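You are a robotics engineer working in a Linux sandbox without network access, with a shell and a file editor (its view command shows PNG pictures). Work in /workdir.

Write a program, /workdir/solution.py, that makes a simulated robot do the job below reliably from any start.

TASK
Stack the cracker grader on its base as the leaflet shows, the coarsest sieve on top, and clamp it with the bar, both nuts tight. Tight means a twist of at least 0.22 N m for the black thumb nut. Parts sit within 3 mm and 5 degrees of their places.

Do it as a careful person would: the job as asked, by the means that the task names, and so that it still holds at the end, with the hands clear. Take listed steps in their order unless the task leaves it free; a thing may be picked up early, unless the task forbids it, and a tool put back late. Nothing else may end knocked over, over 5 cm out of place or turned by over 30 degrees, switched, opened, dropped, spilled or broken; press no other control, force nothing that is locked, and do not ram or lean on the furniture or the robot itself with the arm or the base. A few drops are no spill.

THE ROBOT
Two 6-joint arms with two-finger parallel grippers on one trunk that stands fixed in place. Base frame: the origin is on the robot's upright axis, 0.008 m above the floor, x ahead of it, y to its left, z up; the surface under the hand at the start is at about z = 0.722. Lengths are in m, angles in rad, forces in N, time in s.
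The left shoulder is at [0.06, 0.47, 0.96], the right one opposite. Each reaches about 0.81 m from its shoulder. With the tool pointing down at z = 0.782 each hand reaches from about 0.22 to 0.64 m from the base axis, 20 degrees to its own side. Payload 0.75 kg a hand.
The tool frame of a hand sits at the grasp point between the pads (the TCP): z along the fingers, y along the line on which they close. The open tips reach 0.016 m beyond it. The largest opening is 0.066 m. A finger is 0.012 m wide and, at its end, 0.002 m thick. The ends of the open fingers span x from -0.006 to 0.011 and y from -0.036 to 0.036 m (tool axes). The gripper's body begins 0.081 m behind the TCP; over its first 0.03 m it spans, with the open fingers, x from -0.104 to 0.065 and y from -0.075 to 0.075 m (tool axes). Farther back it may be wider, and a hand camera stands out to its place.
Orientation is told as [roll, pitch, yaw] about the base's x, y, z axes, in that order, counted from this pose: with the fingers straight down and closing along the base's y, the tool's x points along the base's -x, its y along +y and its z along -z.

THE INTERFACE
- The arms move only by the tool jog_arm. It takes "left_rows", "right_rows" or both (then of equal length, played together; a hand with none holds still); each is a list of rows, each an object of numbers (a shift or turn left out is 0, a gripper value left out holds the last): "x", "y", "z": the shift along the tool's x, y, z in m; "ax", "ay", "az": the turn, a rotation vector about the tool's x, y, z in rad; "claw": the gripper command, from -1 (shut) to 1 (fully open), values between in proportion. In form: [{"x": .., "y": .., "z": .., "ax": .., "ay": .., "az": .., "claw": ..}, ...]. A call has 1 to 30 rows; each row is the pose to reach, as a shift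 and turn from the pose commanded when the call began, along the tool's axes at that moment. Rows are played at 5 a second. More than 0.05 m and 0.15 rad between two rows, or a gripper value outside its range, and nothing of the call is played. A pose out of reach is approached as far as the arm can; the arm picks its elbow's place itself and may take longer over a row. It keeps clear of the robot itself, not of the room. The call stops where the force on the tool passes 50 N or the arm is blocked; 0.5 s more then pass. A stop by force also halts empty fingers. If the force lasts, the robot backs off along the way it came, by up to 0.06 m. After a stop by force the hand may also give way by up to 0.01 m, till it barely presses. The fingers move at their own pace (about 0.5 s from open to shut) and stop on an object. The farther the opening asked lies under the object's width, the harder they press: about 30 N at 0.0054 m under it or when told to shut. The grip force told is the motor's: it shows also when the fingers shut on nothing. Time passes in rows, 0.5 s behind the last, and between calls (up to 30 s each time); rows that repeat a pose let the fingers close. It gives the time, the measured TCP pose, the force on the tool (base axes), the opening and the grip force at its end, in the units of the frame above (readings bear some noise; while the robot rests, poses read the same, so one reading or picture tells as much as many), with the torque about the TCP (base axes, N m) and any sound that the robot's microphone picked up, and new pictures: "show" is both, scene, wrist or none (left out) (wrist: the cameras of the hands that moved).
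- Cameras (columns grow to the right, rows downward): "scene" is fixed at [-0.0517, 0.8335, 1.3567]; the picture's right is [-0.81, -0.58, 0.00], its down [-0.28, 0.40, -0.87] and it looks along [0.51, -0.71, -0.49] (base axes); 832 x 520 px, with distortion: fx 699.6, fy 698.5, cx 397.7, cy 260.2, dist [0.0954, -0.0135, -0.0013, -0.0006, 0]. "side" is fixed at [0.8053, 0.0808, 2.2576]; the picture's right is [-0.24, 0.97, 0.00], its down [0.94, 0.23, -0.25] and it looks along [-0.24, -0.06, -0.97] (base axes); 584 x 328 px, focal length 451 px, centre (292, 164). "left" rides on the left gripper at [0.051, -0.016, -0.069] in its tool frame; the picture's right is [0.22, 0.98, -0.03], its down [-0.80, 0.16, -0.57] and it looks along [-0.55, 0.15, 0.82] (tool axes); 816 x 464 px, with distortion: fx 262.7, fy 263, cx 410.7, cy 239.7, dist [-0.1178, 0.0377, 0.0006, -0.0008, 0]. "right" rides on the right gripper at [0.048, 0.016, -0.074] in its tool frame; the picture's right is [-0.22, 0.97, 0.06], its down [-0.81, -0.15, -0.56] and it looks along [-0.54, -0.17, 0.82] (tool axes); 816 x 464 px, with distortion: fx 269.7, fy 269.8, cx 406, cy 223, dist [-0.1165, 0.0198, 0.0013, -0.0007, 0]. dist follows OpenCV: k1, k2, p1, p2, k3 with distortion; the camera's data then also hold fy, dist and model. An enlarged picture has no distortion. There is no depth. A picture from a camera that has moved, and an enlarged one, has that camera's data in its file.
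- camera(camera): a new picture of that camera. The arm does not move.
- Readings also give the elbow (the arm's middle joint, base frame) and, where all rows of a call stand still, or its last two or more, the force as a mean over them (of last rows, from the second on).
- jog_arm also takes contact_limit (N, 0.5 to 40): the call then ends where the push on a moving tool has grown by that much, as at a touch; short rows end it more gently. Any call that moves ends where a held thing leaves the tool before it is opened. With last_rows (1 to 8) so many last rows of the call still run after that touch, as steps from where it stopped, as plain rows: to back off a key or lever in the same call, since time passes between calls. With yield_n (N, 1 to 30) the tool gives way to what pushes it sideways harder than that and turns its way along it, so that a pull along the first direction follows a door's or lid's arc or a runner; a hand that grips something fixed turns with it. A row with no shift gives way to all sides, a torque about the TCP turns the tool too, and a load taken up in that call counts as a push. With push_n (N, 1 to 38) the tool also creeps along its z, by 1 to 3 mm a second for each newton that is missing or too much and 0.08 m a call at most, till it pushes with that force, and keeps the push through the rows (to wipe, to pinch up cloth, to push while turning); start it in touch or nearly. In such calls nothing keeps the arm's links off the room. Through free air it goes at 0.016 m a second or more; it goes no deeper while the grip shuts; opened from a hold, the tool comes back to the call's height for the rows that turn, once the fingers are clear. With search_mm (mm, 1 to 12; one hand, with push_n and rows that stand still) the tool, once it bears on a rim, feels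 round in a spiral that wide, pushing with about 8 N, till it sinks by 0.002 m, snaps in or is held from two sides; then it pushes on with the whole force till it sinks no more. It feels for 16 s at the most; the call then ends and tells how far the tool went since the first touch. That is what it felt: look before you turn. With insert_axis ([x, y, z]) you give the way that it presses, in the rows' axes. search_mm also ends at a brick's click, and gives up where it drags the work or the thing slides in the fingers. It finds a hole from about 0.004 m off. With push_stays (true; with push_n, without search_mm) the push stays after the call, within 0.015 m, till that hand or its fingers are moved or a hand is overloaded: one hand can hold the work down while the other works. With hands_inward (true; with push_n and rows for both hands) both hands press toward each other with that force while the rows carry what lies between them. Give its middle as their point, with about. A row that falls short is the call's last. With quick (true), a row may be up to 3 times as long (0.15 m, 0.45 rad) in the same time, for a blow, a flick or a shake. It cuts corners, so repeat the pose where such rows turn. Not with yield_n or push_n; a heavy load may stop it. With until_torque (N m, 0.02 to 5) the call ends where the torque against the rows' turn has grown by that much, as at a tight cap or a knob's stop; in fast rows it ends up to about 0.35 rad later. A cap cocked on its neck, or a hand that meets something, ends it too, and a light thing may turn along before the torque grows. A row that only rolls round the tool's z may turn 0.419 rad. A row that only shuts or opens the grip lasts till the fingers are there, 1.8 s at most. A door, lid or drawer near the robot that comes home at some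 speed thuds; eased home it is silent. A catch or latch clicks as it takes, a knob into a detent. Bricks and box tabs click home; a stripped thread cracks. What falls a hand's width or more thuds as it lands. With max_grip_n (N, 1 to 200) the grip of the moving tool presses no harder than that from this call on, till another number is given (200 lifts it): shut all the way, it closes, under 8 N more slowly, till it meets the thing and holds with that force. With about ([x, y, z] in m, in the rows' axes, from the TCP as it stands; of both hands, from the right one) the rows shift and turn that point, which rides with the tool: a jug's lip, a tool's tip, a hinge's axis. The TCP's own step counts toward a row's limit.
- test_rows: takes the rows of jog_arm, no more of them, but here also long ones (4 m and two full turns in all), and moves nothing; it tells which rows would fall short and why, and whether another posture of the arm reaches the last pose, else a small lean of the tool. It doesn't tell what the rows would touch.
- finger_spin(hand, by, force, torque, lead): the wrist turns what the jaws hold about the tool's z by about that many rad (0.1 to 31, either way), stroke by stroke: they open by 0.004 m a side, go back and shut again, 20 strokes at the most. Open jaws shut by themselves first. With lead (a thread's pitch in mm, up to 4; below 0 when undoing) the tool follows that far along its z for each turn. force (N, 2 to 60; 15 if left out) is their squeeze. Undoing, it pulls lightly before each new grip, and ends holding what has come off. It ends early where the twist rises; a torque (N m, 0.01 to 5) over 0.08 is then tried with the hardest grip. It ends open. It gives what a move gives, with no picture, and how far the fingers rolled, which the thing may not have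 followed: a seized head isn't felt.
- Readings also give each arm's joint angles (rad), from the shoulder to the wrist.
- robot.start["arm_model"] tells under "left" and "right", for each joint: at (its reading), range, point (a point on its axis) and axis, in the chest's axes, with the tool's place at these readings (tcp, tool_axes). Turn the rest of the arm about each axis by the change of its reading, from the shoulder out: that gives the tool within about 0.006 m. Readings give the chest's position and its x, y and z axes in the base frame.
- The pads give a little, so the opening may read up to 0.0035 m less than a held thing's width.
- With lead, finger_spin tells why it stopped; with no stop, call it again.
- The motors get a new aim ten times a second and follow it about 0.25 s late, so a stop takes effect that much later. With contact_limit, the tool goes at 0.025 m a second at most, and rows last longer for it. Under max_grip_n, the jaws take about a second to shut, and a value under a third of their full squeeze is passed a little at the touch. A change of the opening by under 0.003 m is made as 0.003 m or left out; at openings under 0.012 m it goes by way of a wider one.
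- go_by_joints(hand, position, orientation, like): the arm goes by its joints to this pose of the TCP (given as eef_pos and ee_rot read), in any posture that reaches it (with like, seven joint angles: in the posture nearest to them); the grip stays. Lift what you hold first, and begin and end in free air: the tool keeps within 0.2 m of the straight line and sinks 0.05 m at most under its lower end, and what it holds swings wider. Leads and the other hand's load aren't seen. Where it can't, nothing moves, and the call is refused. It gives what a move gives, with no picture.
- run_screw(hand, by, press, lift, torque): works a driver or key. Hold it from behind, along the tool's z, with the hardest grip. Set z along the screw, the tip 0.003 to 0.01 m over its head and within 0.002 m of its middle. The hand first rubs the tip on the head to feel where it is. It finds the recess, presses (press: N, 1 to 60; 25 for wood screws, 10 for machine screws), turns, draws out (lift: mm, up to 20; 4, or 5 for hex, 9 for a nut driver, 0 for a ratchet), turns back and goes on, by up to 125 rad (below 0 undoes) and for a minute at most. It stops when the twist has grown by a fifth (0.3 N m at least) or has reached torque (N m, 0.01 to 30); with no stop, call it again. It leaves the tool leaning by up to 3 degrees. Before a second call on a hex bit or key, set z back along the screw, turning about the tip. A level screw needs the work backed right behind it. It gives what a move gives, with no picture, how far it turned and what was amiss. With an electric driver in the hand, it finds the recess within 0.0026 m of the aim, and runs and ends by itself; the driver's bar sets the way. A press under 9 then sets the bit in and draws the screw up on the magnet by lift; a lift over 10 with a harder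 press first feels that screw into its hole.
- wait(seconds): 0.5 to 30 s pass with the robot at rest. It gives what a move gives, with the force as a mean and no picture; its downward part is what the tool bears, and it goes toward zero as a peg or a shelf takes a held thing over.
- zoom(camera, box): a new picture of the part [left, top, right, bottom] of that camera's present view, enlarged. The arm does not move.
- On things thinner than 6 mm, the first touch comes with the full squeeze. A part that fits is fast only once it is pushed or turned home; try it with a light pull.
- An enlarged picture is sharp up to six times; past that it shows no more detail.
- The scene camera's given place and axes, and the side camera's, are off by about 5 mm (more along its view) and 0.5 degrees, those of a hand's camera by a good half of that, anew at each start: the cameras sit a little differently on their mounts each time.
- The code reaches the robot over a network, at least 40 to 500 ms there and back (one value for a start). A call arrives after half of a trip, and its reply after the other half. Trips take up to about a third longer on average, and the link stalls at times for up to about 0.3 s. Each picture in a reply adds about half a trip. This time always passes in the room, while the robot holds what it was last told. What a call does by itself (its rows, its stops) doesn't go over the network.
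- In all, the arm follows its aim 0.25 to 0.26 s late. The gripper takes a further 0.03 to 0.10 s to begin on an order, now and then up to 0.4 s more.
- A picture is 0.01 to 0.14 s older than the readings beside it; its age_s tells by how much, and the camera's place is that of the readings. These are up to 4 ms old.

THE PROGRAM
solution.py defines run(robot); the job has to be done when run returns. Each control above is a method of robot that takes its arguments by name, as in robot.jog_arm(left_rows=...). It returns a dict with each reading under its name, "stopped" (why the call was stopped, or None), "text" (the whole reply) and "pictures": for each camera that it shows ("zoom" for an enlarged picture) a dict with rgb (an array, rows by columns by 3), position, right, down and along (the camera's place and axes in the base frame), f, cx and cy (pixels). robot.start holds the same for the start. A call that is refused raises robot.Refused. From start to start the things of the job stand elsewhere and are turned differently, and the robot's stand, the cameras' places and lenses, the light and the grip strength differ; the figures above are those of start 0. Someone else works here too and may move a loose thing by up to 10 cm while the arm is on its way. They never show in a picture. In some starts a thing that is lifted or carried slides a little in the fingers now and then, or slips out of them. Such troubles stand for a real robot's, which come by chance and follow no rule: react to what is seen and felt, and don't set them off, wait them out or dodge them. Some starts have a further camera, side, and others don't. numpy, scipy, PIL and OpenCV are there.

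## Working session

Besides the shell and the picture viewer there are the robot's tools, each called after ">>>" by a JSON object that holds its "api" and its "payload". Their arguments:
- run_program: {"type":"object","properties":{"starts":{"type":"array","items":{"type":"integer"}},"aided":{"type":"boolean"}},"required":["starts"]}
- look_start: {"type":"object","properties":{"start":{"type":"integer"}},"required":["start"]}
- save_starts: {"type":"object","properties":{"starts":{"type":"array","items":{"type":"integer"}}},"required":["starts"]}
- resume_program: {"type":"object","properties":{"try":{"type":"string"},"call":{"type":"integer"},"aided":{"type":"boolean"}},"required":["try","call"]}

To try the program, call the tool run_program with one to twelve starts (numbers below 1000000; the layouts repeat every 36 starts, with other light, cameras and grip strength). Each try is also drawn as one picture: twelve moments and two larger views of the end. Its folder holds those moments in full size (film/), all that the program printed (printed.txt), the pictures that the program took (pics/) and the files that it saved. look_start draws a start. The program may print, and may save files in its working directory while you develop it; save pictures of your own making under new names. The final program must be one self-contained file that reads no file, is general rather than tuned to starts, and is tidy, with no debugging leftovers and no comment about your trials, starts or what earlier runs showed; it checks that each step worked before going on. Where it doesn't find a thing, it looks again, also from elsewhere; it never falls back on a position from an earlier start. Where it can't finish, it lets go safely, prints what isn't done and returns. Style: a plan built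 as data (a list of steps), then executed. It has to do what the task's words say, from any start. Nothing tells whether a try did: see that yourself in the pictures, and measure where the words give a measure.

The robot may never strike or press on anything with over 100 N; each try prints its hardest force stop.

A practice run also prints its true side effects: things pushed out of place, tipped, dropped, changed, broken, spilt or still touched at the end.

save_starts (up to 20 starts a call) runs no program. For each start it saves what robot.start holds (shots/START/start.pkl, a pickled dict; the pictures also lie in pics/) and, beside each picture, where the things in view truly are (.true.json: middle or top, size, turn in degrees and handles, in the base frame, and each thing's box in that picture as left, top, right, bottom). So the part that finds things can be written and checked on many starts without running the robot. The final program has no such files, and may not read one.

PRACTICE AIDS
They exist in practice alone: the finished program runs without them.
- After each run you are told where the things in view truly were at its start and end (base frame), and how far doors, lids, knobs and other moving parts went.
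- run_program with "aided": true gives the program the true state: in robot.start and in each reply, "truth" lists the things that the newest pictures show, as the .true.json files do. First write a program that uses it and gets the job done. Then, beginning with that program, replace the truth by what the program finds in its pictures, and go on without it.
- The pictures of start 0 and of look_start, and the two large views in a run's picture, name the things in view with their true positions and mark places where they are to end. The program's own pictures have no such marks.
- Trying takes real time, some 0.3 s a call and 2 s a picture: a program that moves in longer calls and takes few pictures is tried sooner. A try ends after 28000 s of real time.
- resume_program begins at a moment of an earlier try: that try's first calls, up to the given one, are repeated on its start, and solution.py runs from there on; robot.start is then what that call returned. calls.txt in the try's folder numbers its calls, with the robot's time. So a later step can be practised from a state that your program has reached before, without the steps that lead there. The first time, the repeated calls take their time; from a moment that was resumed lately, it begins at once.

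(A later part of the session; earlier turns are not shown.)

```bash
cd /workdir && grep -v "#DBG" src/k_job.py | sed -n 331,620p; cat src/l_plan.py
```

```text
            for x, y, z in grid((0.3, 0.35, 0.4), (-0.1, -0.05, 0, 0.05, 0.1), (0.1, 0.18, 0.26)):
                place, parted = frame(about(Z, np.pi / 2), (x, y, self.room.table + z)), copy.copy(self.room)
                parted.obstacles = parted.obstacles + [Thing("border", Shape(boxes=[(4, 500, -300, 500)]), place)]
                if self.gap_around(part, place) > 0.035:
                    yield 0.3 + z + 2 * (0.4 - x), place, parted
            return
        for cost, place in self.free_places(part):
            yield cost, place, self.room
        if self.bar.carrier is self.base:
            for x in range(-45, 46, 15):
                yield 0.5, self.seat_pose(Seat(x, NUT_ON_BAR, 0)), self.room

    def moves_to(self, part, seat):
        """For each arm: the efforts of its grips at a seat. A grip that has been tried on this part counts as harder."""
        goal, found = self.seat_pose(seat), {}
        for arm in self.arms:
            found[arm] = efforts(self.room, arm, part, goal, seat.entry * MM + 0.02)
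            for grip in [used[2] for used in self.grips_used if used[:2] == (part, arm)]:
                found[arm] += 0.5 * (norm(step_to(grips_on(part), grip)[:, None]) < 0.1)
            if part.shape is NUT:
                sweep = sweeps(self.room, arm, part, goal, grips_on(part))
                found[arm] += np.where(sweep > 3.5 * NOTCH, 0.4 / np.clip(sweep, NOTCH, 3), np.inf)
        return goal, found

    def fetch(self, part, seat, passed=False):
        """Take a part with a hand that reaches its seat; where that is awkward, the other hand passes it on."""
        if part in self.astray:
            self.find_again(part, seat)
        goal, puts = self.moves_to(part, seat)
        takes = {arm: efforts(self.room, arm, part, part.pose) for arm in self.arms}
        ways = [(move.effort, move) for move in (best_move(arm, part, part.pose, takes[arm], goal, puts[arm]) for arm in self.arms)]
        if min(ways, key=score_of)[0] > 2.1 and not passed:
            for cost, place, room in self.passing_places(part):
                there = {arm: efforts(room, arm, part, place) for arm in self.arms}
                for giver, taker in (self.arms, self.arms[::-1]):
                    give = best_move(giver, part, part.pose, takes[giver], place, there[giver])
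                    take = best_move(taker, part, place, there[taker], goal, puts[taker])
                    ways.append((cost + give.effort + take.effort, give, take))
        effort, move, *onward = min(ways, key=score_of)
        if np.isinf(effort):
            self.astray.add(part)
            raise Trouble(f"no hand can bring the {part.name} to its place")
        self.take(part, move)
        if onward and part.shape in ONE_HANDED:
            self.set_down(move.arm, move.goal)
            self.fetch(part, seat, passed=True)
        elif onward:
            self.hand_over(part, move, *onward)

    def lower_onto(self, part, seat):
        """Bring a part onto its seat and keep hold of it; gives the arm."""
        if self.base in self.astray:
            self.measure_base()
        if not any(arm.held for arm in self.arms):
            self.fetch(part, seat)
        arm, = [arm for arm in self.arms if arm.held]
        entry, on_stud = seat.entry * part.scale * MM, part not in self.layers
        grips = inv(part.own)[None]
        effort = efforts(self.room, arm, part, self.seat_pose(seat), entry + 0.015, grips)[0]
        if part.shape is NUT:
            effort += 0.4 / np.clip(sweeps(self.room, arm, part, self.seat_pose(seat), grips)[0], 0.01, 3)
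        if np.isinf(effort.min()):
            self.put_back()
            raise Trouble(f"the {part.name} lies badly in the fingers")
        turned = alike(part, self.seat_pose(seat))[effort.argmin()]

        def above(height):
            return raised(self.seat_pose(seat, turned), height)

        self.room.travel(arm, arm.ik(above(entry + 0.015) @ inv(part.own)))
        self.check_hold(arm)
        for _ in range(3):
            arm.glide(above(entry + 9 * MM) @ inv(part.own))
            self.gauge(arm, part, seat, 1 + on_stud)
            below = [layer for layer in self.layers if layer.carrier is self.base and not on_stud]
            off_centre = (below[-1].place - self.base.at(Z * (seat.z - 28))) * [0.6, 0.6, 0] if below else np.zeros(3)
            feel_down(arm, frame(shift=off_centre) @ above(0), entry)
            aside, height, _ = self.gauge(arm, part, seat, 0)
            if aside < (2.3 if part.shape is NUT else 4) * MM and height < (1 if part.shape is NUT else 3) * MM:
                if not on_stud:
                    arm.settle(above(0.5 * MM), 0.9 * MM, 4)
                return arm
            arm.glide(raised(arm.pose, entry + 0.016 - height))
            arm.settle(above(entry + 0.016), 2 * MM, 3)
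        self.put_back()
        raise Trouble(f"the {part.name} does not go onto its place")

    def sits(self, part, seat):
        """Whether a part lies on its seat; a little more leeway is given once it has been set right."""
        miss = step_to(self.seat_pose(seat, part.pose), part.pose)
        return norm(miss[:2]) < (2.8 if part in self.tried else 2) * MM and abs(miss[2]) < 2 * MM and norm(miss[3:]) < 2.5 * DEG

    def fit(self, part, seat):
        if part in self.astray and not part.carrier:
            self.find_again(part, seat)
        if part.carrier or not self.sits(part, seat):
            again = norm(part.place - self.seat_pose(seat)[:3, 3]) < 5 * MM
            arm = self.lower_onto(part, seat)
            self.let_go(arm, part)
            self.gauge(arm, part, seat, 0)
            self.astray.discard(part)
            if again:
                self.tried.add(part)
        if not self.sits(part, seat):
            raise Trouble(f"the {part.name} does not sit right")
        part.ride_on(self.base)
        part.own = frame(about(Z, yaw_of(part.own)), [*part.own[:2, 3], seat.z * part.scale * MM])

    def stack(self, layer):
        self.fit(self.layers[layer], LAYER_SEATS[layer])

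    def lay_bar(self):
        self.fit(self.bar, BAR_SEAT)

    def put_on_stud(self, nut, x):
        """Note that a nut is on the stud at x, as high as it was seen."""
        nut.ride_on(self.base)
        nut.own = frame(about(Z, yaw_of(nut.own)), [x * nut.scale * MM, 0, nut.own[2, 3]])

    def start_nut(self, x):
        """Set a nut on the stud at x and give it half a turn."""
        seat = Seat(x, NUT_ON_STUD, 1.7)
        spare = [nut for nut in self.nuts if nut.carrier is not self.base]
        nut = self.nut_for.setdefault(x, min(spare, key=lambda nut: norm(nut.place - self.seat_pose(seat)[:3, 3])))
        if nut in self.astray and not nut.carrier:
            self.find_again(nut, seat)
        if nut.carrier or norm((nut.place - self.seat_pose(seat)[:3, 3]) * [1, 1, 0.3]) > 3 * MM:
            arm = self.lower_onto(nut, seat)
            self.room.rest(self.room.other(arm))
            grip = inv(nut.own)
            arm.hold(None)
            self.put_on_stud(nut, x)
            try:
                wrench = Wrench(self.room, arm, nut, raised(grip, -MM))
                wrench.run_down(wrench.turn_left - np.pi)
                wrench.let_go()
            finally:
                nut.ride_on(None)
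            aside, _, tilt = self.gauge(arm, nut, seat, 1)
            if aside > 2 * MM or tilt > 8 * DEG:
                raise Trouble("the nut has not taken the thread")
        self.put_on_stud(nut, x)
        self.astray.discard(nut)

    def nut_gap(self, x):
        """Look at the base, and see how far the nut at x is above the bar."""
        nut, views = self.nut_for[x], self.measure_base()
        views += self.room.look(self.arms, surroundings(nut), 0.18, 0.3, nut)
        nut.ride_on(None)
        self.astray.add(nut)
        aside, gap, _ = self.compare(nut, Seat(x, NUT_ON_BAR, 0), views)
        if aside > 2 * MM:
            raise Trouble("the nut is not on its stud")
        self.put_on_stud(nut, x)
        self.astray.discard(nut)
        return gap

    def tighten_nut(self, x):
        nut = self.nut_for[x]
        if nut.carrier is not self.base:
            self.start_nut(x)
        if self.base in self.astray:
            self.nut_gap(x)
        moves = []
        for arm in self.arms:
            take = efforts(self.room, arm, nut, nut.pose) + 3 / (sweeps(self.room, arm, nut, nut.pose, grips_on(nut)) + 0.01)
            moves.append(best_move(arm, nut, nut.pose, take))
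        _, arm, grip, nut.pose, _ = min(moves, key=score_of)
        self.room.rest(self.room.other(arm))
        self.astray.add(self.base)
        self.reach_for(arm, nut, grip)
        wrench = Wrench(self.room, arm, nut, grip)
        wrench.run_down(4)
        twist = wrench.tighten()
        wrench.let_go()
        gap = self.nut_gap(x)
        if twist < TIGHT + 0.06 or gap > 1.2 * MM:
            raise Trouble("the nut is not tight on the bar")

    def nudge_lid(self, side, give):
        """Push the lid, and with it the layers below, from one side to the middle with the shut fingers,
        which are taken to give way by `give`."""
        lid = self.layers[-1]
        pose = self.base.pose @ frame(about(Z, np.arctan2(-side[0], side[1])), lid.own[2, 3] * Z)
        rim = Thing("lid's rim", BESIDE_LID, pose, lid.scale)
        rim.ride_on(self.base)
        askew = (wrap(np.arange(0, 6.28, NOTCH)) / 0.55) ** 4
        moves = [best_move(arm, rim, rim.pose, efforts(self.room, arm, rim, rim.pose) + askew) for arm in self.arms]
        effort, arm, grip, rim.pose, _ = min(moves, key=score_of)
        if effort > 12:
            raise Trouble("no hand can nudge the lid to the middle")
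        self.reach_for(arm, rim, grip)
        gap = (HANDLES[BESIDE_LID].y * lid.scale - 5) * MM - lid.radius + give
        for share in (0.3, 0.55, 0.75, 0.9, 1):
            arm.settle(rim.pose @ frame(shift=-share * gap * Y) @ grip, 0.7 * MM, 3)
        arm.glide(raised(rim.pose @ grip, 5 * MM))
        arm.back_off()

    def line_up(self):
        """See that no layer has crept aside within its play."""
        give = 3.5 * MM
        for _ in range(3):
            worst = max(self.layers, key=lambda layer: norm(layer.own[:2, 3]))
            if norm(worst.own[:2, 3]) < 2 * MM:
                return
            side = unit(worst.own[:2, 3])
            try:
                self.nudge_lid(side, give)
            except Trouble:
                self.recover()
            self.measure_base()
            give += 0.5 * worst.own[:2, 3] @ side
        if max(norm(layer.own[:2, 3]) for layer in self.layers) > 3 * MM:
            raise Trouble("the layers do not stand in line")

    # ---- after trouble, and at the end

    def recover(self):
        """Note what has left the fingers, and free the hands."""
        for arm in self.arms:
            arm.ease()
            if arm.held and not has_in_fingers(arm, arm.held):
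                arm.held.pose = frame(shift=[*arm.held.place[:2], self.room.table])
                arm.hold(None)
            if not arm.held:
                arm.open_to(min(arm.opening + 0.012, WIDEST))
            if self.room.clearance(arm, arm.q, arm.opening, arm.held) < 0.02:
                arm.back_off()

    def withdraw(self):
        """Set down what is in the hands, and take them away."""
        self.put_back()
        for arm in self.arms:
            self.room.travel(arm, on_side(arm, REST))


def feel_down(arm, seat, entry):
    """Lower the held part onto a seat in short steps, each of which also corrects its aim, as far as it goes."""
    part = arm.held
    for height, tries in ((7, 2), (5, 2), (3.5, 3), (2, 5)):
        arm.settle(raised(seat, entry + height * MM), 0.8 * MM, tries)
    heights = [part.place[2] - seat[2, 3]]
    for count in range(24):
        patience = 3 if heights[-1] < entry + MM else 5
        if heights[-1] < 0.3 * MM or count >= patience and np.ptp(heights[-1 - patience:]) < MM:
            break
        step = 5 * MM if heights[-1] < entry - 3 * MM else 2 * MM
        arm.settle(raised(seat, max(heights[-1] - step, -1.2 * MM)), 0.8 * MM, 1)
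        heights.append(part.place[2] - seat[2, 3])
# ---------------------------------------------------------------- the plan

Step = namedtuple("Step", "words action arguments", defaults=[()])
PLAN = [
    Step("calibrate the arms", Job.calibrate),
    Step("find the base", Job.find_base),
    Step("find the parts", Job.find_parts),
    Step("read the sieves' order from the leaflet", Job.read_leaflet),
    Step("measure the base", Job.measure_base, [0.015]),
    Step("set the pan on the base", Job.stack, [0]),
    Step("set the first sieve on the pan", Job.stack, [1]),
    Step("set the second sieve on the first", Job.stack, [2]),
    Step("set the coarse sieve on top", Job.stack, [3]),
    Step("put the lid on", Job.stack, [4]),
    Step("lay the bar over the studs", Job.lay_bar),
    Step("start the first nut", Job.start_nut, [POST]),
    Step("tighten the first nut", Job.tighten_nut, [POST]),
    Step("start the second nut", Job.start_nut, [-POST]),
    Step("tighten the second nut", Job.tighten_nut, [-POST]),
    Step("see that the layers stand in line", Job.line_up),
]
WITHDRAWAL = Step("take the hands away", Job.withdraw)
ATTEMPTS = 9


def carry_out(step, job, robot):
    """Take a step, again after trouble, and every third time afresh with empty hands; whether it worked."""
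    for attempt in range(ATTEMPTS):
        try:
            step.action(job, *step.arguments)
            return True
        except (Trouble, robot.Refused) as trouble:
            print(f"Trouble at '{step.words}': {trouble}")
            _tb.print_exc(-3,file=_sys.stdout) if 'reach' in str(trouble) or 'way' in str(trouble) else 0#DBG
            with contextlib.suppress(Trouble, robot.Refused):
                job.recover()
                if attempt % 3 == 2:
                    job.withdraw()
    return False


def run(robot):
    job, left = Job(robot), list(PLAN)
    while left and carry_out(left[0], job, robot):
        left.pop(0)
    if not carry_out(WITHDRAWAL, job, robot):
        left.append(WITHDRAWAL)
    print("Not done: " + "; ".join(step.words for step in left) if left else "The grader is stacked and clamped.")
```

>>> {"api": "run_program", "payload": {"starts": [2532,2569,2606,2643,2681,2718,2755,2792,2829,2866,2903,2940], "aided": false}}

```text
start 2532: the program ran to its end; ended at 1393 s after 621 calls; force stops 0; side effects: none; picture: runs/040_start2532/film.png
truly, at the start (base frame, m): grader base middle [0.373, 0.08, 0.843], turned 3.0 degrees; crumb pan middle [0.312, 0.434, 0.759], turned 53.0 degrees; fine sieve middle [0.577, -0.321, 0.759], turned 76.0 degrees; medium sieve middle [0.339, 0.286, 0.759], turned -179.0 degrees; coarse sieve middle [0.473, 0.448, 0.759], turned 28.0 degrees; grader lid middle [0.529, -0.118, 0.754], turned -137.0 degrees; clamp bar middle [0.36, -0.19, 0.746], turned 93.0 degrees; black thumb nut middle [0.41, -0.199, 0.747], turned -65.0 degrees; black thumb nut middle [0.416, -0.263, 0.747], turned 121.0 degrees; grader parts board middle [0.45, -0.191, 0.736], turned -87.0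 degrees; brown mailer left inner wall middle [0.447, -0.384, 0.734], turned to 0.0 degrees (shut 90.0, open 0.0); brown mailer left wall top middle [0.448, -0.413, 0.734], turned to 0.0 degrees (shut 90.0, open 0.0); brown mailer left front ear middle [0.363, -0.45, 0.734], turned to -0.0 degrees (shut 90.0, open 0.0); brown mailer left outer wall middle [0.449, -0.443, 0.734], turned to 0.0 degrees (shut 90.0, open 0.0); grader parts board middle [0.396, 0.384, 0.736], turned -89.0 degrees; brown mailer left back ear middle [0.536, -0.443, 0.734], turned to 0.0 degrees (shut 90.0, open 0.0)
truly, at the end (base frame, m): grader base middle [0.373, 0.08, 0.843], turned 3.0 degrees; crumb pan middle [0.373, 0.08, 0.8], turned 85.0 degrees; fine sieve middle [0.373, 0.08, 0.83], turned 108.0 degrees; medium sieve middle [0.374, 0.08, 0.86], turned -99.0 degrees; coarse sieve middle [0.374, 0.079, 0.89], turned 70.0 degrees; grader lid middle [0.374, 0.079, 0.915], turned -74.0 degrees; clamp bar middle [0.374, 0.08, 0.936], turned 3.0 degrees; black thumb nut middle [0.463, 0.085, 0.949], turned -162.0 degrees; black thumb nut middle [0.283, 0.075, 0.949], turned 34.0 degrees; brown mailer left front ear middle [0.363, -0.45, 0.734], turned to -0.0 degrees (shut 90.0, open 0.0); brown mailer front wall middle [0.367, -0.572, 0.734], turned to 0.0 degrees (shut 90.0, open 0.0); grader parts board middle [0.396, 0.384, 0.736], turned -89.0 degrees; brown mailer left outer wall middle [0.449, -0.443, 0.734], turned to 0.0 degrees (shut 90.0, open 0.0); brown mailer left wall top middle [0.448, -0.413, 0.734], turned to 0.0 degrees (shut 90.0, open 0.0); brown mailer middle [0.454, -0.568, 0.734], turned -88.0 degrees; brown mailer left inner wall middle [0.447, -0.384, 0.734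], turned to 0.0 degrees (shut 90.0, open 0.0)
truly, parts that move: brown mailer left inner wall turns from 90 (shut) to 0 (open) degrees: 0 at the start, 0 to 0 on the way, 0 at the end; brown mailer left wall top turns from 90 (shut) to 0 (open) degrees: 0 at the start, 0 to 0 on the way, 0 at the end; brown mailer left front ear turns from 90 (shut) to 0 (open) degrees: -0 at the start, -0 to -0 on the way, -0 at the end; brown mailer left outer wall turns from 90 (shut) to 0 (open) degrees: 0 at the start, 0 to 0 on the way, 0 at the end; brown mailer left back ear turns from 90 (shut) to 0 (open) degrees: 0 at the start, 0 to 0 on the way, 0 at the end; brown mailer front wall turns from 90 (shut) to 0 (open) degrees: 0 at the start, 0 to 0 on the way, 0 at the end; brown mailer right front ear turns from 90 (shut) to 0 (open) degrees: -0 at the start, -0 to -0 on the way, -0 at the end; brown mailer right outer wall turns from 90 (shut) to 0 (open) degrees: 0 at the start, 0 to 0 on the way, 0 at the end
The grader is stacked and clamped.

start 2569: the program ran to its end; ended at 1564 s after 645 calls; force stops 0; side effects: none; picture: runs/040_start2569/film.png
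truly, at the start (base frame, m): grader base middle [0.399, 0.082, 0.827], turned 177.0 degrees; crumb pan middle [0.546, -0.34, 0.753], turned 35.0 degrees; medium sieve middle [0.515, -0.121, 0.753], turned -152.0 degrees; fine sieve middle [0.498, 0.264, 0.753], turned 37.0 degrees; coarse sieve middle [0.618, 0.453, 0.753], turned -124.0 degrees; grader lid middle [0.418, 0.46, 0.749], turned -47.0 degrees; clamp bar middle [0.33, -0.106, 0.742], turned 84.0 degrees; black thumb nut middle [0.417, -0.187, 0.742], turned -159.0 degrees; black thumb nut middle [0.385, -0.293, 0.742], turned 123.0 degrees; grader parts board middle [0.441, -0.222, 0.732], turned -91.0 degrees
truly, at the end (base frame, m): grader base middle [0.4, 0.08, 0.827], turned 177.0 degrees; crumb pan middle [0.4, 0.08, 0.789], turned 161.0 degrees; medium sieve middle [0.4, 0.08, 0.816], turned -126.0 degrees; fine sieve middle [0.4, 0.081, 0.842], turned 45.0 degrees; coarse sieve middle [0.4, 0.08, 0.869], turned -167.0 degrees; grader lid middle [0.4, 0.08, 0.892], turned 40.0 degrees; clamp bar middle [0.399, 0.08, 0.91], turned 178.0 degrees; black thumb nut middle [0.48, 0.077, 0.922], turned -116.0 degrees; black thumb nut middle [0.319, 0.084, 0.922], turned 93.0 degrees; brown mailer front wall middle [0.381, -0.537, 0.73], turned to 0.0 degrees (shut 90.0, open 0.0); brown mailer right front ear middle [0.28, -0.606, 0.73], turned to -0.0 degrees (shut 90.0, open 0.0); brown mailer left front ear middle [0.482, -0.469, 0.73], turned to -0.0 degrees (shut 90.0, open 0.0); brown mailer middle [0.43, -0.609, 0.73], turned -146.0 degrees; brown mailer right outer wall middle [0.326, -0.679, 0.73], turned to 0.0 degrees (shut 90.0, open 0.0); grader parts board middle [0.485, 0.367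, 0.732], turned -94.0 degrees; brown mailer left outer wall middle [0.533, -0.539, 0.73], turned to 0.0 degrees (shut 90.0, open 0.0)
truly, parts that move: brown mailer front wall turns from 90 (shut) to 0 (open) degrees: 0 at the start, 0 to 0 on the way, 0 at the end; brown mailer right front ear turns from 90 (shut) to 0 (open) degrees: -0 at the start, -0 to -0 on the way, -0 at the end; brown mailer left front ear turns from 90 (shut) to 0 (open) degrees: -0 at the start, -0 to -0 on the way, -0 at the end; brown mailer right outer wall turns from 90 (shut) to 0 (open) degrees: 0 at the start, 0 to 0 on the way, 0 at the end; brown mailer right wall top turns from 90 (shut) to 0 (open) degrees: 0 at the start, 0 to 0 on the way, 0 at the end; brown mailer left outer wall turns from 90 (shut) to 0 (open) degrees: 0 at the start, 0 to 0 on the way, 0 at the end; brown mailer left wall top turns from 90 (shut) to 0 (open) degrees: 0 at the start, 0 to 0 on the way, 0 at the end; brown mailer left inner wall turns from 90 (shut) to 0 (open) degrees: 0 at the start, 0 to 0 on the way, 0 at the end
The grader is stacked and clamped.

start 2606: the program ran to its end; ended at 1557 s after 655 calls; force stops 0; side effects: none; picture: runs/040_start2606/film.png
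truly, at the start (base frame, m): grader base middle [0.412, 0.351, 0.826], turned -173.0 degrees; crumb pan middle [0.514, 0.688, 0.746], turned -19.0 degrees; fine sieve middle [0.506, 0.114, 0.746], turned 6.0 degrees; medium sieve middle [0.289, 0.694, 0.746], turned 154.0 degrees; coarse sieve middle [0.501, -0.043, 0.746], turned 118.0 degrees; grader lid middle [0.321, 0.536, 0.742], turned 83.0 degrees; clamp bar middle [0.329, 0.012, 0.735], turned 96.0 degrees; black thumb nut middle [0.327, 0.19, 0.728], turned 58.0 degrees; black thumb nut middle [0.405, -0.009, 0.735], turned 98.0 degrees; grader parts board middle [0.432, 0.039, 0.725], turned -85.0 degrees; brown mailer left inner wall middle [0.404, -0.242, 0.722], turned to 0.0 degrees (shut 90.0, open 0.0); brown mailer left front ear middle [0.297, -0.25, 0.722], turned to -0.0 degrees (shut 90.0, open 0.0); brown mailer left wall top middle [0.388, -0.267, 0.722], turned to 0.0 degrees (shut 90.0, open 0.0); brown mailer left outer wall middle [0.373, -0.292, 0.722], turned to 0.0 degrees (shut 90.0, open 0.0); brown mailer left back ear middle [0.445, -0.34, 0.722], turned to 0.0 degrees (shut 90.0, open 0.0); brown mailer front wall middle [0.233, -0.353, 0.722], turned to 0.0 degrees (shut 90.0, open 0.0)
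truly, at the end (base frame, m): grader base middle [0.412, 0.351, 0.826], turned -173.0 degrees; crumb pan middle [0.412, 0.351, 0.785], turned 100.0 degrees; fine sieve middle [0.412, 0.352, 0.814], turned 134.0 degrees; medium sieve middle [0.411, 0.352, 0.842], turned 121.0 degrees; coarse sieve middle [0.412, 0.351, 0.87], turned -82.0 degrees; grader lid middle [0.412, 0.352, 0.894], turned 39.0 degrees; clamp bar middle [0.412, 0.351, 0.914], turned -173.0 degrees; black thumb nut middle [0.496, 0.361, 0.927], turned 21.0 degrees; black thumb nut middle [0.327, 0.341, 0.927], turned 53.0 degrees; brown mailer right back ear middle [0.318, -0.548, 0.722], turned to 0.0 degrees (shut 90.0, open 0.0); brown mailer back wall middle [0.383, -0.445, 0.722], turned to -0.0 degrees (shut 90.0, open 0.0); cracker sample box middle [0.378, -0.686, 0.776], turned 82.0 degrees; brown mailer right outer wall middle [0.242, -0.506, 0.722], turned to 0.0 degrees (shut 90.0, open 0.0); brown mailer middle [0.308, -0.399, 0.722], turned -121.0 degrees; brown mailer right wall top middle [0.227, -0.531, 0.722], turned to 0.0 degrees (shut 90.0, open 0.0); brown mailer right lid wing middle [0.403, -0.582, 0.722], turned to 0.0 degrees (shut 90.0, open 0.0)
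truly, parts that move: brown mailer left inner wall turns from 90 (shut) to 0 (open) degrees: 0 at the start, 0 to 0 on the way, 0 at the end; brown mailer left front ear turns from 90 (shut) to 0 (open) degrees: -0 at the start, -0 to -0 on the way, -0 at the end; brown mailer left wall top turns from 90 (shut) to 0 (open) degrees: 0 at the start, 0 to 0 on the way, 0 at the end; brown mailer left outer wall turns from 90 (shut) to 0 (open) degrees: 0 at the start, 0 to 0 on the way, 0 at the end; brown mailer left back ear turns from 90 (shut) to 0 (open) degrees: 0 at the start, 0 to 0 on the way, 0 at the end; brown mailer front wall turns from 90 (shut) to 0 (open) degrees: 0 at the start, 0 to 0 on the way, 0 at the end; brown mailer right back ear turns from 90 (shut) to 0 (open) degrees: 0 at the start, 0 to 0 on the way, 0 at the end; brown mailer back wall turns from 90 (shut) to 0 (open) degrees: -0 at the start, -0 to -0 on the way, -0 at the end
Trouble at 'put the lid on': the lid is not where it was
Trouble at 'tighten the second nut': the left arm stopped: it fell short
Trouble at 'tighten the second nut': the left arm stopped: it fell short
Trouble at 'tighten the second nut': the left arm stopped: it fell short
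Trouble at 'tighten the second nut': the left arm stopped: it fell short
Trouble at 'tighten the second nut': the left arm stopped: it fell short
Trouble at 'tighten the second nut': the left arm stopped: it fell short
Trouble at 'tighten the second nut': the left arm stopped: it fell short
Trouble at 'tighten the second nut': the left arm stopped: it fell short
Trouble at 'tighten the second nut': the left arm stopped: it fell short
Not done: tighten the second nut; see that the layers stand in line

start 2643: the program ran to its end; ended at 1621 s after 750 calls; force stops 0; side effects: none; picture: runs/040_start2643/film.png
truly, at the start (base frame, m): grader base middle [0.499, 0.195, 0.834], turned 10.0 degrees; crumb pan middle [0.476, 0.539, 0.751], turned -21.0 degrees; fine sieve middle [0.561, -0.205, 0.751], turned -48.0 degrees; medium sieve middle [0.332, 0.549, 0.751], turned -161.0 degrees; coarse sieve middle [0.374, 0.384, 0.751], turned 136.0 degrees; grader lid middle [0.505, -0.041, 0.746], turned 147.0 degrees; clamp bar middle [0.301, 0.04, 0.739], turned -99.0 degrees; black thumb nut middle [0.411, -0.062, 0.739], turned 70.0 degrees; black thumb nut middle [0.385, -0.174, 0.739], turned 37.0 degrees; grader parts board middle [0.43, -0.098, 0.728], turned -89.0 degrees; brown mailer left lid wing middle [0.446, -0.345, 0.726], turned to 0.0 degrees (shut 90.0, open 0.0); grader parts board middle [0.418, 0.475, 0.728], turned -88.0 degrees; brown mailer tuck flap middle [0.579, -0.33, 0.726], turned to -0.0 degrees (shut 90.0, open 0.0); brown mailer left back ear middle [0.387, -0.415, 0.726], turned to 0.0 degrees (shut 90.0, open 0.0)
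truly, at the end (base frame, m): grader base middle [0.498, 0.196, 0.834], turned 10.0 degrees; crumb pan middle [0.498, 0.197, 0.791], turned 12.0 degrees; fine sieve middle [0.497, 0.197, 0.821], turned 3.0 degrees; medium sieve middle [0.498, 0.197, 0.851], turned 175.0 degrees; coarse sieve middle [0.497, 0.197, 0.881], turned -55.0 degrees; grader lid middle [0.498, 0.197, 0.905], turned 136.0 degrees; clamp bar middle [0.498, 0.196, 0.926], turned 10.0 degrees; black thumb nut middle [0.585, 0.212, 0.94], turned -156.0 degrees; black thumb nut middle [0.41, 0.181, 0.94], turned 133.0 degrees; brown mailer left outer wall middle [0.341, -0.488, 0.726], turned to 0.0 degrees (shut 90.0, open 0.0); brown mailer left wall top middle [0.315, -0.473, 0.726], turned to 0.0 degrees (shut 90.0, open 0.0); brown mailer left inner wall middle [0.29, -0.458, 0.726], turned to 0.0 degrees (shut 90.0, open 0.0); brown mailer left front ear middle [0.299, -0.564, 0.726], turned to -0.0 degrees (shut 90.0, open 0.0); grader parts board middle [0.418, 0.475, 0.728], turned -88.0 degrees; brown mailer left back ear middle [0.387, -0.415, 0.726], turned to 0.0 degrees (shut 90.0, open 0.0); brown mailer middle [0.448, -0.551, 0.726], turned -30.0 degrees
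truly, parts that move: brown mailer left lid wing turns from 90 (shut) to 0 (open) degrees: 0 at the start, 0 to 0 on the way, 0 at the end; brown mailer tuck flap turns from 90 (shut) to 0 (open) degrees: -0 at the start, -0 to -0 on the way, -0 at the end; brown mailer left back ear turns from 90 (shut) to 0 (open) degrees: 0 at the start, 0 to 0 on the way, 0 at the end; brown mailer left outer wall turns from 90 (shut) to 0 (open) degrees: 0 at the start, 0 to 0 on the way, 0 at the end; brown mailer left wall top turns from 90 (shut) to 0 (open) degrees: 0 at the start, 0 to 0 on the way, 0 at the end; brown mailer left inner wall turns from 90 (shut) to 0 (open) degrees: 0 at the start, 0 to 0 on the way, 0 at the end; brown mailer left front ear turns from 90 (shut) to 0 (open) degrees: -0 at the start, -0 to -0 on the way, -0 at the end; brown mailer front wall turns from 90 (shut) to 0 (open) degrees: 0 at the start, 0 to 0 on the way, 0 at the end
Trouble at 'set the first sieve on the pan': the fine sieve is not where it was
Trouble at 'set the first sieve on the pan': the fine sieve lies badly in the fingers
Trouble at 'set the first sieve on the pan': the fine sieve is not where it was
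Trouble at 'set the first sieve on the pan': the fine sieve is not where it was
Trouble at 'set the first sieve on the pan': the fine sieve lies badly in the fingers
The grader is stacked and clamped.

start 2681: the program ran to its end; ended at 1617 s after 670 calls; force stops 0; side effects: none; picture: runs/040_start2681/film.png
truly, at the start (base frame, m): grader base middle [0.414, 0.209, 0.845], turned 0.0 degrees; crumb pan middle [0.326, 0.536, 0.763], turned -67.0 degrees; fine sieve middle [0.648, -0.203, 0.763], turned -141.0 degrees; medium sieve middle [0.475, 0.582, 0.763], turned 131.0 degrees; coarse sieve middle [0.578, -0.044, 0.763], turned 159.0 degrees; grader lid middle [0.394, 0.375, 0.758], turned -119.0 degrees; clamp bar middle [0.419, -0.125, 0.751], turned 83.0 degrees; black thumb nut middle [0.432, -0.005, 0.751], turned 10.0 degrees; black thumb nut middle [0.463, -0.195, 0.751], turned 101.0 degrees; grader parts board middle [0.515, -0.118, 0.741], turned -82.0 degrees; brown mailer left front ear middle [0.511, -0.387, 0.738], turned to -0.0 degrees (shut 90.0, open 0.0)
truly, at the end (base frame, m): grader base middle [0.414, 0.209, 0.845], turned 0.0 degrees; crumb pan middle [0.414, 0.21, 0.803], turned -71.0 degrees; fine sieve middle [0.414, 0.21, 0.832], turned -101.0 degrees; medium sieve middle [0.414, 0.209, 0.861], turned -170.0 degrees; coarse sieve middle [0.414, 0.21, 0.891], turned -158.0 degrees; grader lid middle [0.413, 0.21, 0.915], turned -119.0 degrees; clamp bar middle [0.413, 0.209, 0.936], turned 180.0 degrees; black thumb nut middle [0.502, 0.209, 0.949], turned -87.0 degrees; black thumb nut middle [0.326, 0.209, 0.949], turned 13.0 degrees; grader parts board middle [0.414, 0.477, 0.741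], turned -78.0 degrees; brown mailer right front ear middle [0.363, -0.581, 0.738], turned to -0.0 degrees (shut 90.0, open 0.0); brown mailer front wall middle [0.436, -0.483, 0.738], turned to 0.0 degrees (shut 90.0, open 0.0); brown mailer right outer wall middle [0.43, -0.636, 0.738], turned to 0.0 degrees (shut 90.0, open 0.0); brown mailer middle [0.506, -0.536, 0.738], turned -127.0 degrees; brown mailer right wall top middle [0.412, -0.66, 0.738], turned to 0.0 degrees (shut 90.0, open 0.0); brown mailer right inner wall middle [0.394, -0.683, 0.738], turned to 0.0 degrees (shut 90.0, open 0.0)
truly, parts that move: brown mailer left front ear turns from 90 (shut) to 0 (open) degrees: -0 at the start, -0 to -0 on the way, -0 at the end; brown mailer right front ear turns from 90 (shut) to 0 (open) degrees: -0 at the start, -0 to -0 on the way, -0 at the end; brown mailer front wall turns from 90 (shut) to 0 (open) degrees: 0 at the start, 0 to 0 on the way, 0 at the end; brown mailer right outer wall turns from 90 (shut) to 0 (open) degrees: 0 at the start, 0 to 0 on the way, 0 at the end; brown mailer right wall top turns from 90 (shut) to 0 (open) degrees: 0 at the start, 0 to 0 on the way, 0 at the end; brown mailer right inner wall turns from 90 (shut) to 0 (open) degrees: 0 at the start, 0 to 0 on the way, 0 at the end; brown mailer left outer wall turns from 90 (shut) to 0 (open) degrees: 0 at the start, 0 to 0 on the way, 0 at the end; brown mailer left wall top turns from 90 (shut) to 0 (open) degrees: 0 at the start, 0 to 0 on the way, 0 at the end
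Trouble at 'set the pan on the base': the pan is not where it was
Trouble at 'set the second sieve on the first': the medium sieve is not where it was
The grader is stacked and clamped.

start 2718: the program ran to its end; ended at 1563 s after 621 calls; force stops 0; side effects: none; picture: runs/040_start2718/film.png
truly, at the start (base frame, m): grader base middle [0.495, 0.043, 0.831], turned 86.0 degrees; crumb pan middle [0.64, -0.201, 0.757], turned 116.0 degrees; fine sieve middle [0.599, 0.378, 0.757], turned 107.0 degrees; medium sieve middle [0.451, 0.406, 0.757], turned 169.0 degrees; coarse sieve middle [0.426, 0.226, 0.757], turned -101.0 degrees; grader lid middle [0.594, -0.406, 0.752], turned -76.0 degrees; clamp bar middle [0.372, -0.252, 0.746], turned 88.0 degrees; black thumb nut middle [0.423, -0.13, 0.746], turned -3.0 degrees; black thumb nut middle [0.441, -0.333, 0.746], turned -37.0 degrees; grader parts board middle [0.507, 0.314, 0.736], turned -96.0 degrees; grader parts board middle [0.49, -0.265, 0.736], turned -94.0 degrees
truly, at the end (base frame, m): grader base middle [0.494, 0.041, 0.831], turned 86.0 degrees; crumb pan middle [0.494, 0.042, 0.792], turned 145.0 degrees; fine sieve middle [0.495, 0.042, 0.819], turned 71.0 degrees; medium sieve middle [0.494, 0.043, 0.846], turned -106.0 degrees; coarse sieve middle [0.494, 0.042, 0.873], turned 5.0 degrees; grader lid middle [0.494, 0.041, 0.895], turned -69.0 degrees; clamp bar middle [0.495, 0.042, 0.914], turned -94.0 degrees; black thumb nut middle [0.5, 0.122, 0.927], turned -107.0 degrees; black thumb nut middle [0.488, -0.039, 0.927], turned 48.0 degrees; brown mailer left inner wall middle [0.28, -0.519, 0.733], turned to 0.0 degrees (shut 90.0, open 0.0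); brown mailer left wall top middle [0.295, -0.544, 0.733], turned to 0.0 degrees (shut 90.0, open 0.0); brown mailer left back ear middle [0.386, -0.529, 0.733], turned to 0.0 degrees (shut 90.0, open 0.0); brown mailer left outer wall middle [0.31, -0.57, 0.733], turned to 0.0 degrees (shut 90.0, open 0.0); brown mailer left lid wing middle [0.472, -0.498, 0.733], turned to 0.0 degrees (shut 90.0, open 0.0); brown mailer left front ear middle [0.236, -0.616, 0.733], turned to -0.0 degrees (shut 90.0, open 0.0); brown mailer back wall middle [0.448, -0.634, 0.733], turned to -0.0 degrees (shut 90.0, open 0.0)
truly, parts that move: brown mailer left inner wall turns from 90 (shut) to 0 (open) degrees: 0 at the start, 0 to 0 on the way, 0 at the end; brown mailer left wall top turns from 90 (shut) to 0 (open) degrees: 0 at the start, 0 to 0 on the way, 0 at the end; brown mailer left back ear turns from 90 (shut) to 0 (open) degrees: 0 at the start, 0 to 0 on the way, 0 at the end; brown mailer left outer wall turns from 90 (shut) to 0 (open) degrees: 0 at the start, 0 to 0 on the way, 0 at the end; brown mailer left lid wing turns from 90 (shut) to 0 (open) degrees: 0 at the start, 0 to 0 on the way, 0 at the end; brown mailer left front ear turns from 90 (shut) to 0 (open) degrees: -0 at the start, -0 to -0 on the way, -0 at the end; brown mailer back wall turns from 90 (shut) to 0 (open) degrees: -0 at the start, -0 to -0 on the way, -0 at the end; brown mailer lid turns from 90 (shut) to 0 (open) degrees: -0 at the start, -0 to -0 on the way, -0 at the end
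The grader is stacked and clamped.

start 2755: the program ran to its end; ended at 1539 s after 667 calls; force stops 0; side effects: none; picture: runs/040_start2755/film.png
truly, at the start (base frame, m): grader base middle [0.436, 0.129, 0.847], turned -29.0 degrees; crumb pan middle [0.611, 0.486, 0.764], turned 121.0 degrees; fine sieve middle [0.563, -0.138, 0.764], turned 26.0 degrees; medium sieve middle [0.425, 0.501, 0.764], turned -75.0 degrees; coarse sieve middle [0.433, 0.342, 0.764], turned 91.0 degrees; grader lid middle [0.56, -0.333, 0.759], turned 78.0 degrees; clamp bar middle [0.348, -0.17, 0.752], turned -96.0 degrees; black thumb nut middle [0.432, -0.026, 0.752], turned 154.0 degrees; black thumb nut middle [0.382, -0.235, 0.752], turned -173.0 degrees; grader parts board middle [0.467, -0.177, 0.741], turned -108.0 degrees; brown mailer left inner wall middle [0.291, -0.404, 0.739], turned to 0.0 degrees (shut 90.0, open 0.0); grader parts board middle [0.518, 0.421, 0.741], turned -97.0 degrees; brown mailer left wall top middle [0.295, -0.433, 0.739], turned to 0.0 degrees (shut 90.0, open 0.0); brown mailer left back ear middle [0.385, -0.454, 0.739], turned to 0.0 degrees (shut 90.0, open 0.0); brown mailer left outer wall middle [0.299, -0.462, 0.739], turned to 0.0 degrees (shut 90.0, open 0.0); brown mailer left front ear middle [0.213, -0.477, 0.739], turned to -0.0 degrees (shut 90.0, open 0.0)
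truly, at the end (base frame, m): grader base middle [0.438, 0.125, 0.847], turned -29.0 degrees; crumb pan middle [0.438, 0.125, 0.804], turned -11.0 degrees; fine sieve middle [0.439, 0.126, 0.834], turned 83.0 degrees; medium sieve middle [0.438, 0.126, 0.863], turned -47.0 degrees; coarse sieve middle [0.438, 0.126, 0.893], turned 89.0 degrees; grader lid middle [0.438, 0.127, 0.918], turned -162.0 degrees; clamp bar middle [0.438, 0.125, 0.939], turned -29.0 degrees; black thumb nut middle [0.361, 0.169, 0.952], turned 15.0 degrees; black thumb nut middle [0.515, 0.082, 0.952], turned -17.0 degrees; brown mailer left outer wall middle [0.299, -0.462, 0.739], turned to 0.0 degrees (shut 90.0, open 0.0); brown mailer left back ear middle [0.385, -0.454, 0.739], turned to 0.0 degrees (shut 90.0, open 0.0); brown mailer left wall top middle [0.295, -0.433, 0.739], turned to 0.0 degrees (shut 90.0, open 0.0); brown mailer middle [0.316, -0.586, 0.739], turned -82.0 degrees; brown mailer left inner wall middle [0.291, -0.404, 0.739], turned to 0.0 degrees (shut 90.0, open 0.0); brown mailer back wall middle [0.403, -0.575, 0.739], turned to -0.0 degrees (shut 90.0, open 0.0); brown mailer left front ear middle [0.213, -0.477, 0.739], turned to -0.0 degrees (shut 90.0, open 0.0)
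truly, parts that move: brown mailer left inner wall turns from 90 (shut) to 0 (open) degrees: 0 at the start, 0 to 0 on the way, 0 at the end; brown mailer left wall top turns from 90 (shut) to 0 (open) degrees: 0 at the start, 0 to 0 on the way, 0 at the end; brown mailer left back ear turns from 90 (shut) to 0 (open) degrees: 0 at the start, 0 to 0 on the way, 0 at the end; brown mailer left outer wall turns from 90 (shut) to 0 (open) degrees: 0 at the start, 0 to 0 on the way, 0 at the end; brown mailer left front ear turns from 90 (shut) to 0 (open) degrees: -0 at the start, -0 to -0 on the way, -0 at the end; brown mailer back wall turns from 90 (shut) to 0 (open) degrees: -0 at the start, -0 to -0 on the way, -0 at the end; brown mailer left lid wing turns from 90 (shut) to 0 (open) degrees: 0 at the start, 0 to 0 on the way, 0 at the end; brown mailer lid turns from 90 (shut) to 0 (open) degrees: -0 at the start, -0 to -0 on the way, -0 at the end
The grader is stacked and clamped.

start 2792: the program ran to its end; ended at 1699 s after 713 calls; force stops 0; side effects: none; picture: runs/040_start2792/film.png
truly, at the start (base frame, m): grader base middle [0.519, -0.01, 0.824], turned 68.0 degrees; crumb pan middle [0.599, -0.401, 0.753], turned -32.0 degrees; fine sieve middle [0.543, -0.238, 0.753], turned -112.0 degrees; medium sieve middle [0.508, 0.356, 0.753], turned 126.0 degrees; coarse sieve middle [0.342, 0.215, 0.753], turned -161.0 degrees; grader lid middle [0.325, 0.366, 0.749], turned -117.0 degrees; clamp bar middle [0.381, -0.272, 0.742], turned 65.0 degrees; black thumb nut middle [0.351, -0.17, 0.743], turned -60.0 degrees; black thumb nut middle [0.436, -0.349, 0.743], turned 134.0 degrees; grader parts board middle [0.472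, -0.3, 0.733], turned -98.0 degrees; grader parts board middle [0.44, 0.289, 0.733], turned -88.0 degrees; brown mailer left front ear middle [0.448, -0.526, 0.73], turned to -0.0 degrees (shut 90.0, open 0.0); brown mailer left inner wall middle [0.553, -0.546, 0.73], turned to 0.0 degrees (shut 90.0, open 0.0); brown mailer left wall top middle [0.532, -0.566, 0.73], turned to 0.0 degrees (shut 90.0, open 0.0); brown mailer left outer wall middle [0.51, -0.587, 0.73], turned to 0.0 degrees (shut 90.0, open 0.0); brown mailer front wall middle [0.359, -0.609, 0.73], turned to 0.0 degrees (shut 90.0, open 0.0)
truly, at the end (base frame, m): grader base middle [0.52, -0.011, 0.824], turned 68.0 degrees; crumb pan middle [0.52, -0.011, 0.787], turned 50.0 degrees; fine sieve middle [0.52, -0.011, 0.813], turned -150.0 degrees; medium sieve middle [0.52, -0.011, 0.839], turned -164.0 degrees; coarse sieve middle [0.52, -0.011, 0.865], turned 62.0 degrees; grader lid middle [0.52, -0.01, 0.887], turned 65.0 degrees; clamp bar middle [0.52, -0.012, 0.905], turned -112.0 degrees; black thumb nut middle [0.549, 0.061, 0.917], turned 74.0 degrees; black thumb nut middle [0.491, -0.083, 0.917], turned 27.0 degrees; brown mailer front wall middle [0.359, -0.609, 0.73], turned to 0.0 degrees (shut 90.0, open 0.0); brown mailer left front ear middle [0.448, -0.526, 0.73], turned to -0.0 degrees (shut 90.0, open 0.0); brown mailer right front ear middle [0.271, -0.693, 0.73], turned to -0.0 degrees (shut 90.0, open 0.0); brown mailer middle [0.419, -0.672, 0.73], turned -137.0 degrees; brown mailer left outer wall middle [0.51, -0.587, 0.73], turned to 0.0 degrees (shut 90.0, open 0.0); grader parts board middle [0.44, 0.289, 0.733], turned -88.0 degrees; brown mailer left wall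 top middle [0.532, -0.566, 0.73], turned to 0.0 degrees (shut 90.0, open 0.0)
truly, parts that move: brown mailer left front ear turns from 90 (shut) to 0 (open) degrees: -0 at the start, -0 to -0 on the way, -0 at the end; brown mailer left inner wall turns from 90 (shut) to 0 (open) degrees: 0 at the start, 0 to 0 on the way, 0 at the end; brown mailer left wall top turns from 90 (shut) to 0 (open) degrees: 0 at the start, 0 to 0 on the way, 0 at the end; brown mailer left outer wall turns from 90 (shut) to 0 (open) degrees: 0 at the start, 0 to 0 on the way, 0 at the end; brown mailer front wall turns from 90 (shut) to 0 (open) degrees: 0 at the start, 0 to 0 on the way, 0 at the end; brown mailer right front ear turns from 90 (shut) to 0 (open) degrees: -0 at the start, -0 to -0 on the way, -0 at the end; brown mailer right outer wall turns from 90 (shut) to 0 (open) degrees: 0 at the start, 0 to 0 on the way, 0 at the end; brown mailer left back ear turns from 90 (shut) to 0 (open) degrees: 0 at the start, 0 to 0 on the way, 0 at the end
Trouble at 'set the coarse sieve on top': the coarse sieve is not where it was
The grader is stacked and clamped.

start 2829: the program ran to its end; ended at 1414 s after 654 calls; force stops 0; side effects: none; picture: runs/040_start2829/film.png
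truly, at the start (base frame, m): grader base middle [0.398, -0.028, 0.833], turned -160.0 degrees; crumb pan middle [0.364, 0.215, 0.755], turned -125.0 degrees; medium sieve middle [0.522, 0.378, 0.755], turned 69.0 degrees; fine sieve middle [0.358, 0.369, 0.755], turned 172.0 degrees; coarse sieve middle [0.489, -0.415, 0.755], turned 64.0 degrees; grader lid middle [0.479, -0.231, 0.75], turned 126.0 degrees; clamp bar middle [0.27, -0.355, 0.743], turned 83.0 degrees; black thumb nut middle [0.326, -0.195, 0.744], turned 21.0 degrees; black thumb nut middle [0.329, -0.362, 0.744], turned 99.0 degrees; grader parts board middle [0.39, -0.309, 0.733], turned -92.0 degrees; grader parts board middle [0.435, 0.276, 0.733], turned -92.0 degrees; brown mailer left lid wing middle [0.383, -0.55, 0.731], turned to 0.0 degrees (shut 90.0, open 0.0); brown mailer left back ear middle [0.292, -0.549, 0.731], turned to 0.0 degrees (shut 90.0, open 0.0); brown mailer left inner wall middle [0.196, -0.502, 0.731], turned to 0.0 degrees (shut 90.0, open 0.0); brown mailer left wall top middle [0.201, -0.531, 0.731], turned to 0.0 degrees (shut 90.0, open 0.0); brown mailer left outer wall middle [0.206, -0.561, 0.731], turned to 0.0 degrees (shut 90.0, open 0.0)
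truly, at the end (base frame, m): grader base middle [0.399, -0.029, 0.833], turned -160.0 degrees; crumb pan middle [0.4, -0.028, 0.793], turned -16.0 degrees; medium sieve middle [0.399, -0.028, 0.821], turned 97.0 degrees; fine sieve middle [0.399, -0.029, 0.849], turned -50.0 degrees; coarse sieve middle [0.4, -0.029, 0.877], turned -76.0 degrees; grader lid middle [0.4, -0.029, 0.9], turned -134.0 degrees; clamp bar middle [0.399, -0.029, 0.92], turned -161.0 degrees; black thumb nut middle [0.479, 0.0, 0.933], turned 106.0 degrees; black thumb nut middle [0.32, -0.057, 0.933], turned 103.0 degrees; brown mailer left back ear middle [0.292, -0.549, 0.731], turned to 0.0 degrees (shut 90.0, open 0.0); brown mailer left lid wing middle [0.383, -0.55, 0.731], turned to 0.0 degrees (shut 90.0, open 0.0); brown mailer left wall top middle [0.201, -0.531, 0.731], turned to 0.0 degrees (shut 90.0, open 0.0); brown mailer left inner wall middle [0.196, -0.502, 0.731], turned to 0.0 degrees (shut 90.0, open 0.0); brown mailer left outer wall middle [0.206, -0.561, 0.731], turned to 0.0 degrees (shut 90.0, open 0.0); brown mailer lid middle [0.399, -0.655, 0.731], turned to -0.0 degrees (shut 90.0, open 0.0); brown mailer back wall middle [0.314, -0.669, 0.731], turned to -0.0 degrees (shut 90.0, open 0.0)
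truly, parts that move: brown mailer left lid wing turns from 90 (shut) to 0 (open) degrees: 0 at the start, 0 to 0 on the way, 0 at the end; brown mailer left back ear turns from 90 (shut) to 0 (open) degrees: 0 at the start, 0 to 0 on the way, 0 at the end; brown mailer left inner wall turns from 90 (shut) to 0 (open) degrees: 0 at the start, 0 to 0 on the way, 0 at the end; brown mailer left wall top turns from 90 (shut) to 0 (open) degrees: 0 at the start, 0 to 0 on the way, 0 at the end; brown mailer left outer wall turns from 90 (shut) to 0 (open) degrees: 0 at the start, 0 to 0 on the way, 0 at the end; brown mailer lid turns from 90 (shut) to 0 (open) degrees: -0 at the start, -0 to -0 on the way, -0 at the end; brown mailer back wall turns from 90 (shut) to 0 (open) degrees: -0 at the start, -0 to -0 on the way, -0 at the end; brown mailer tuck flap turns from 90 (shut) to 0 (open) degrees: -0 at the start, -0 to -0 on the way, -0 at the end
The grader is stacked and clamped.

start 2866: the program ran to its end; ended at 1280 s after 583 calls; force stops 0; side effects: none; picture: runs/040_start2866/film.png
truly, at the start (base frame, m): grader base middle [0.371, 0.074, 0.829], turned -4.0 degrees; crumb pan middle [0.446, -0.108, 0.751], turned 125.0 degrees; medium sieve middle [0.337, 0.319, 0.751], turned 40.0 degrees; fine sieve middle [0.57, -0.312, 0.749], turned 165.0 degrees; coarse sieve middle [0.509, 0.459, 0.751], turned -140.0 degrees; grader lid middle [0.322, 0.473, 0.746], turned -140.0 degrees; clamp bar middle [0.308, -0.119, 0.739], turned -111.0 degrees; black thumb nut middle [0.472, -0.207, 0.739], turned -47.0 degrees; black thumb nut middle [0.35, -0.247, 0.739], turned -52.0 degrees; grader parts board middle [0.408,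 0.378, 0.729], turned -95.0 degrees; grader parts board middle [0.399, -0.192, 0.729], turned -84.0 degrees; grader leaflet middle [0.761, 0.184, 0.857], turned -85.0 degrees
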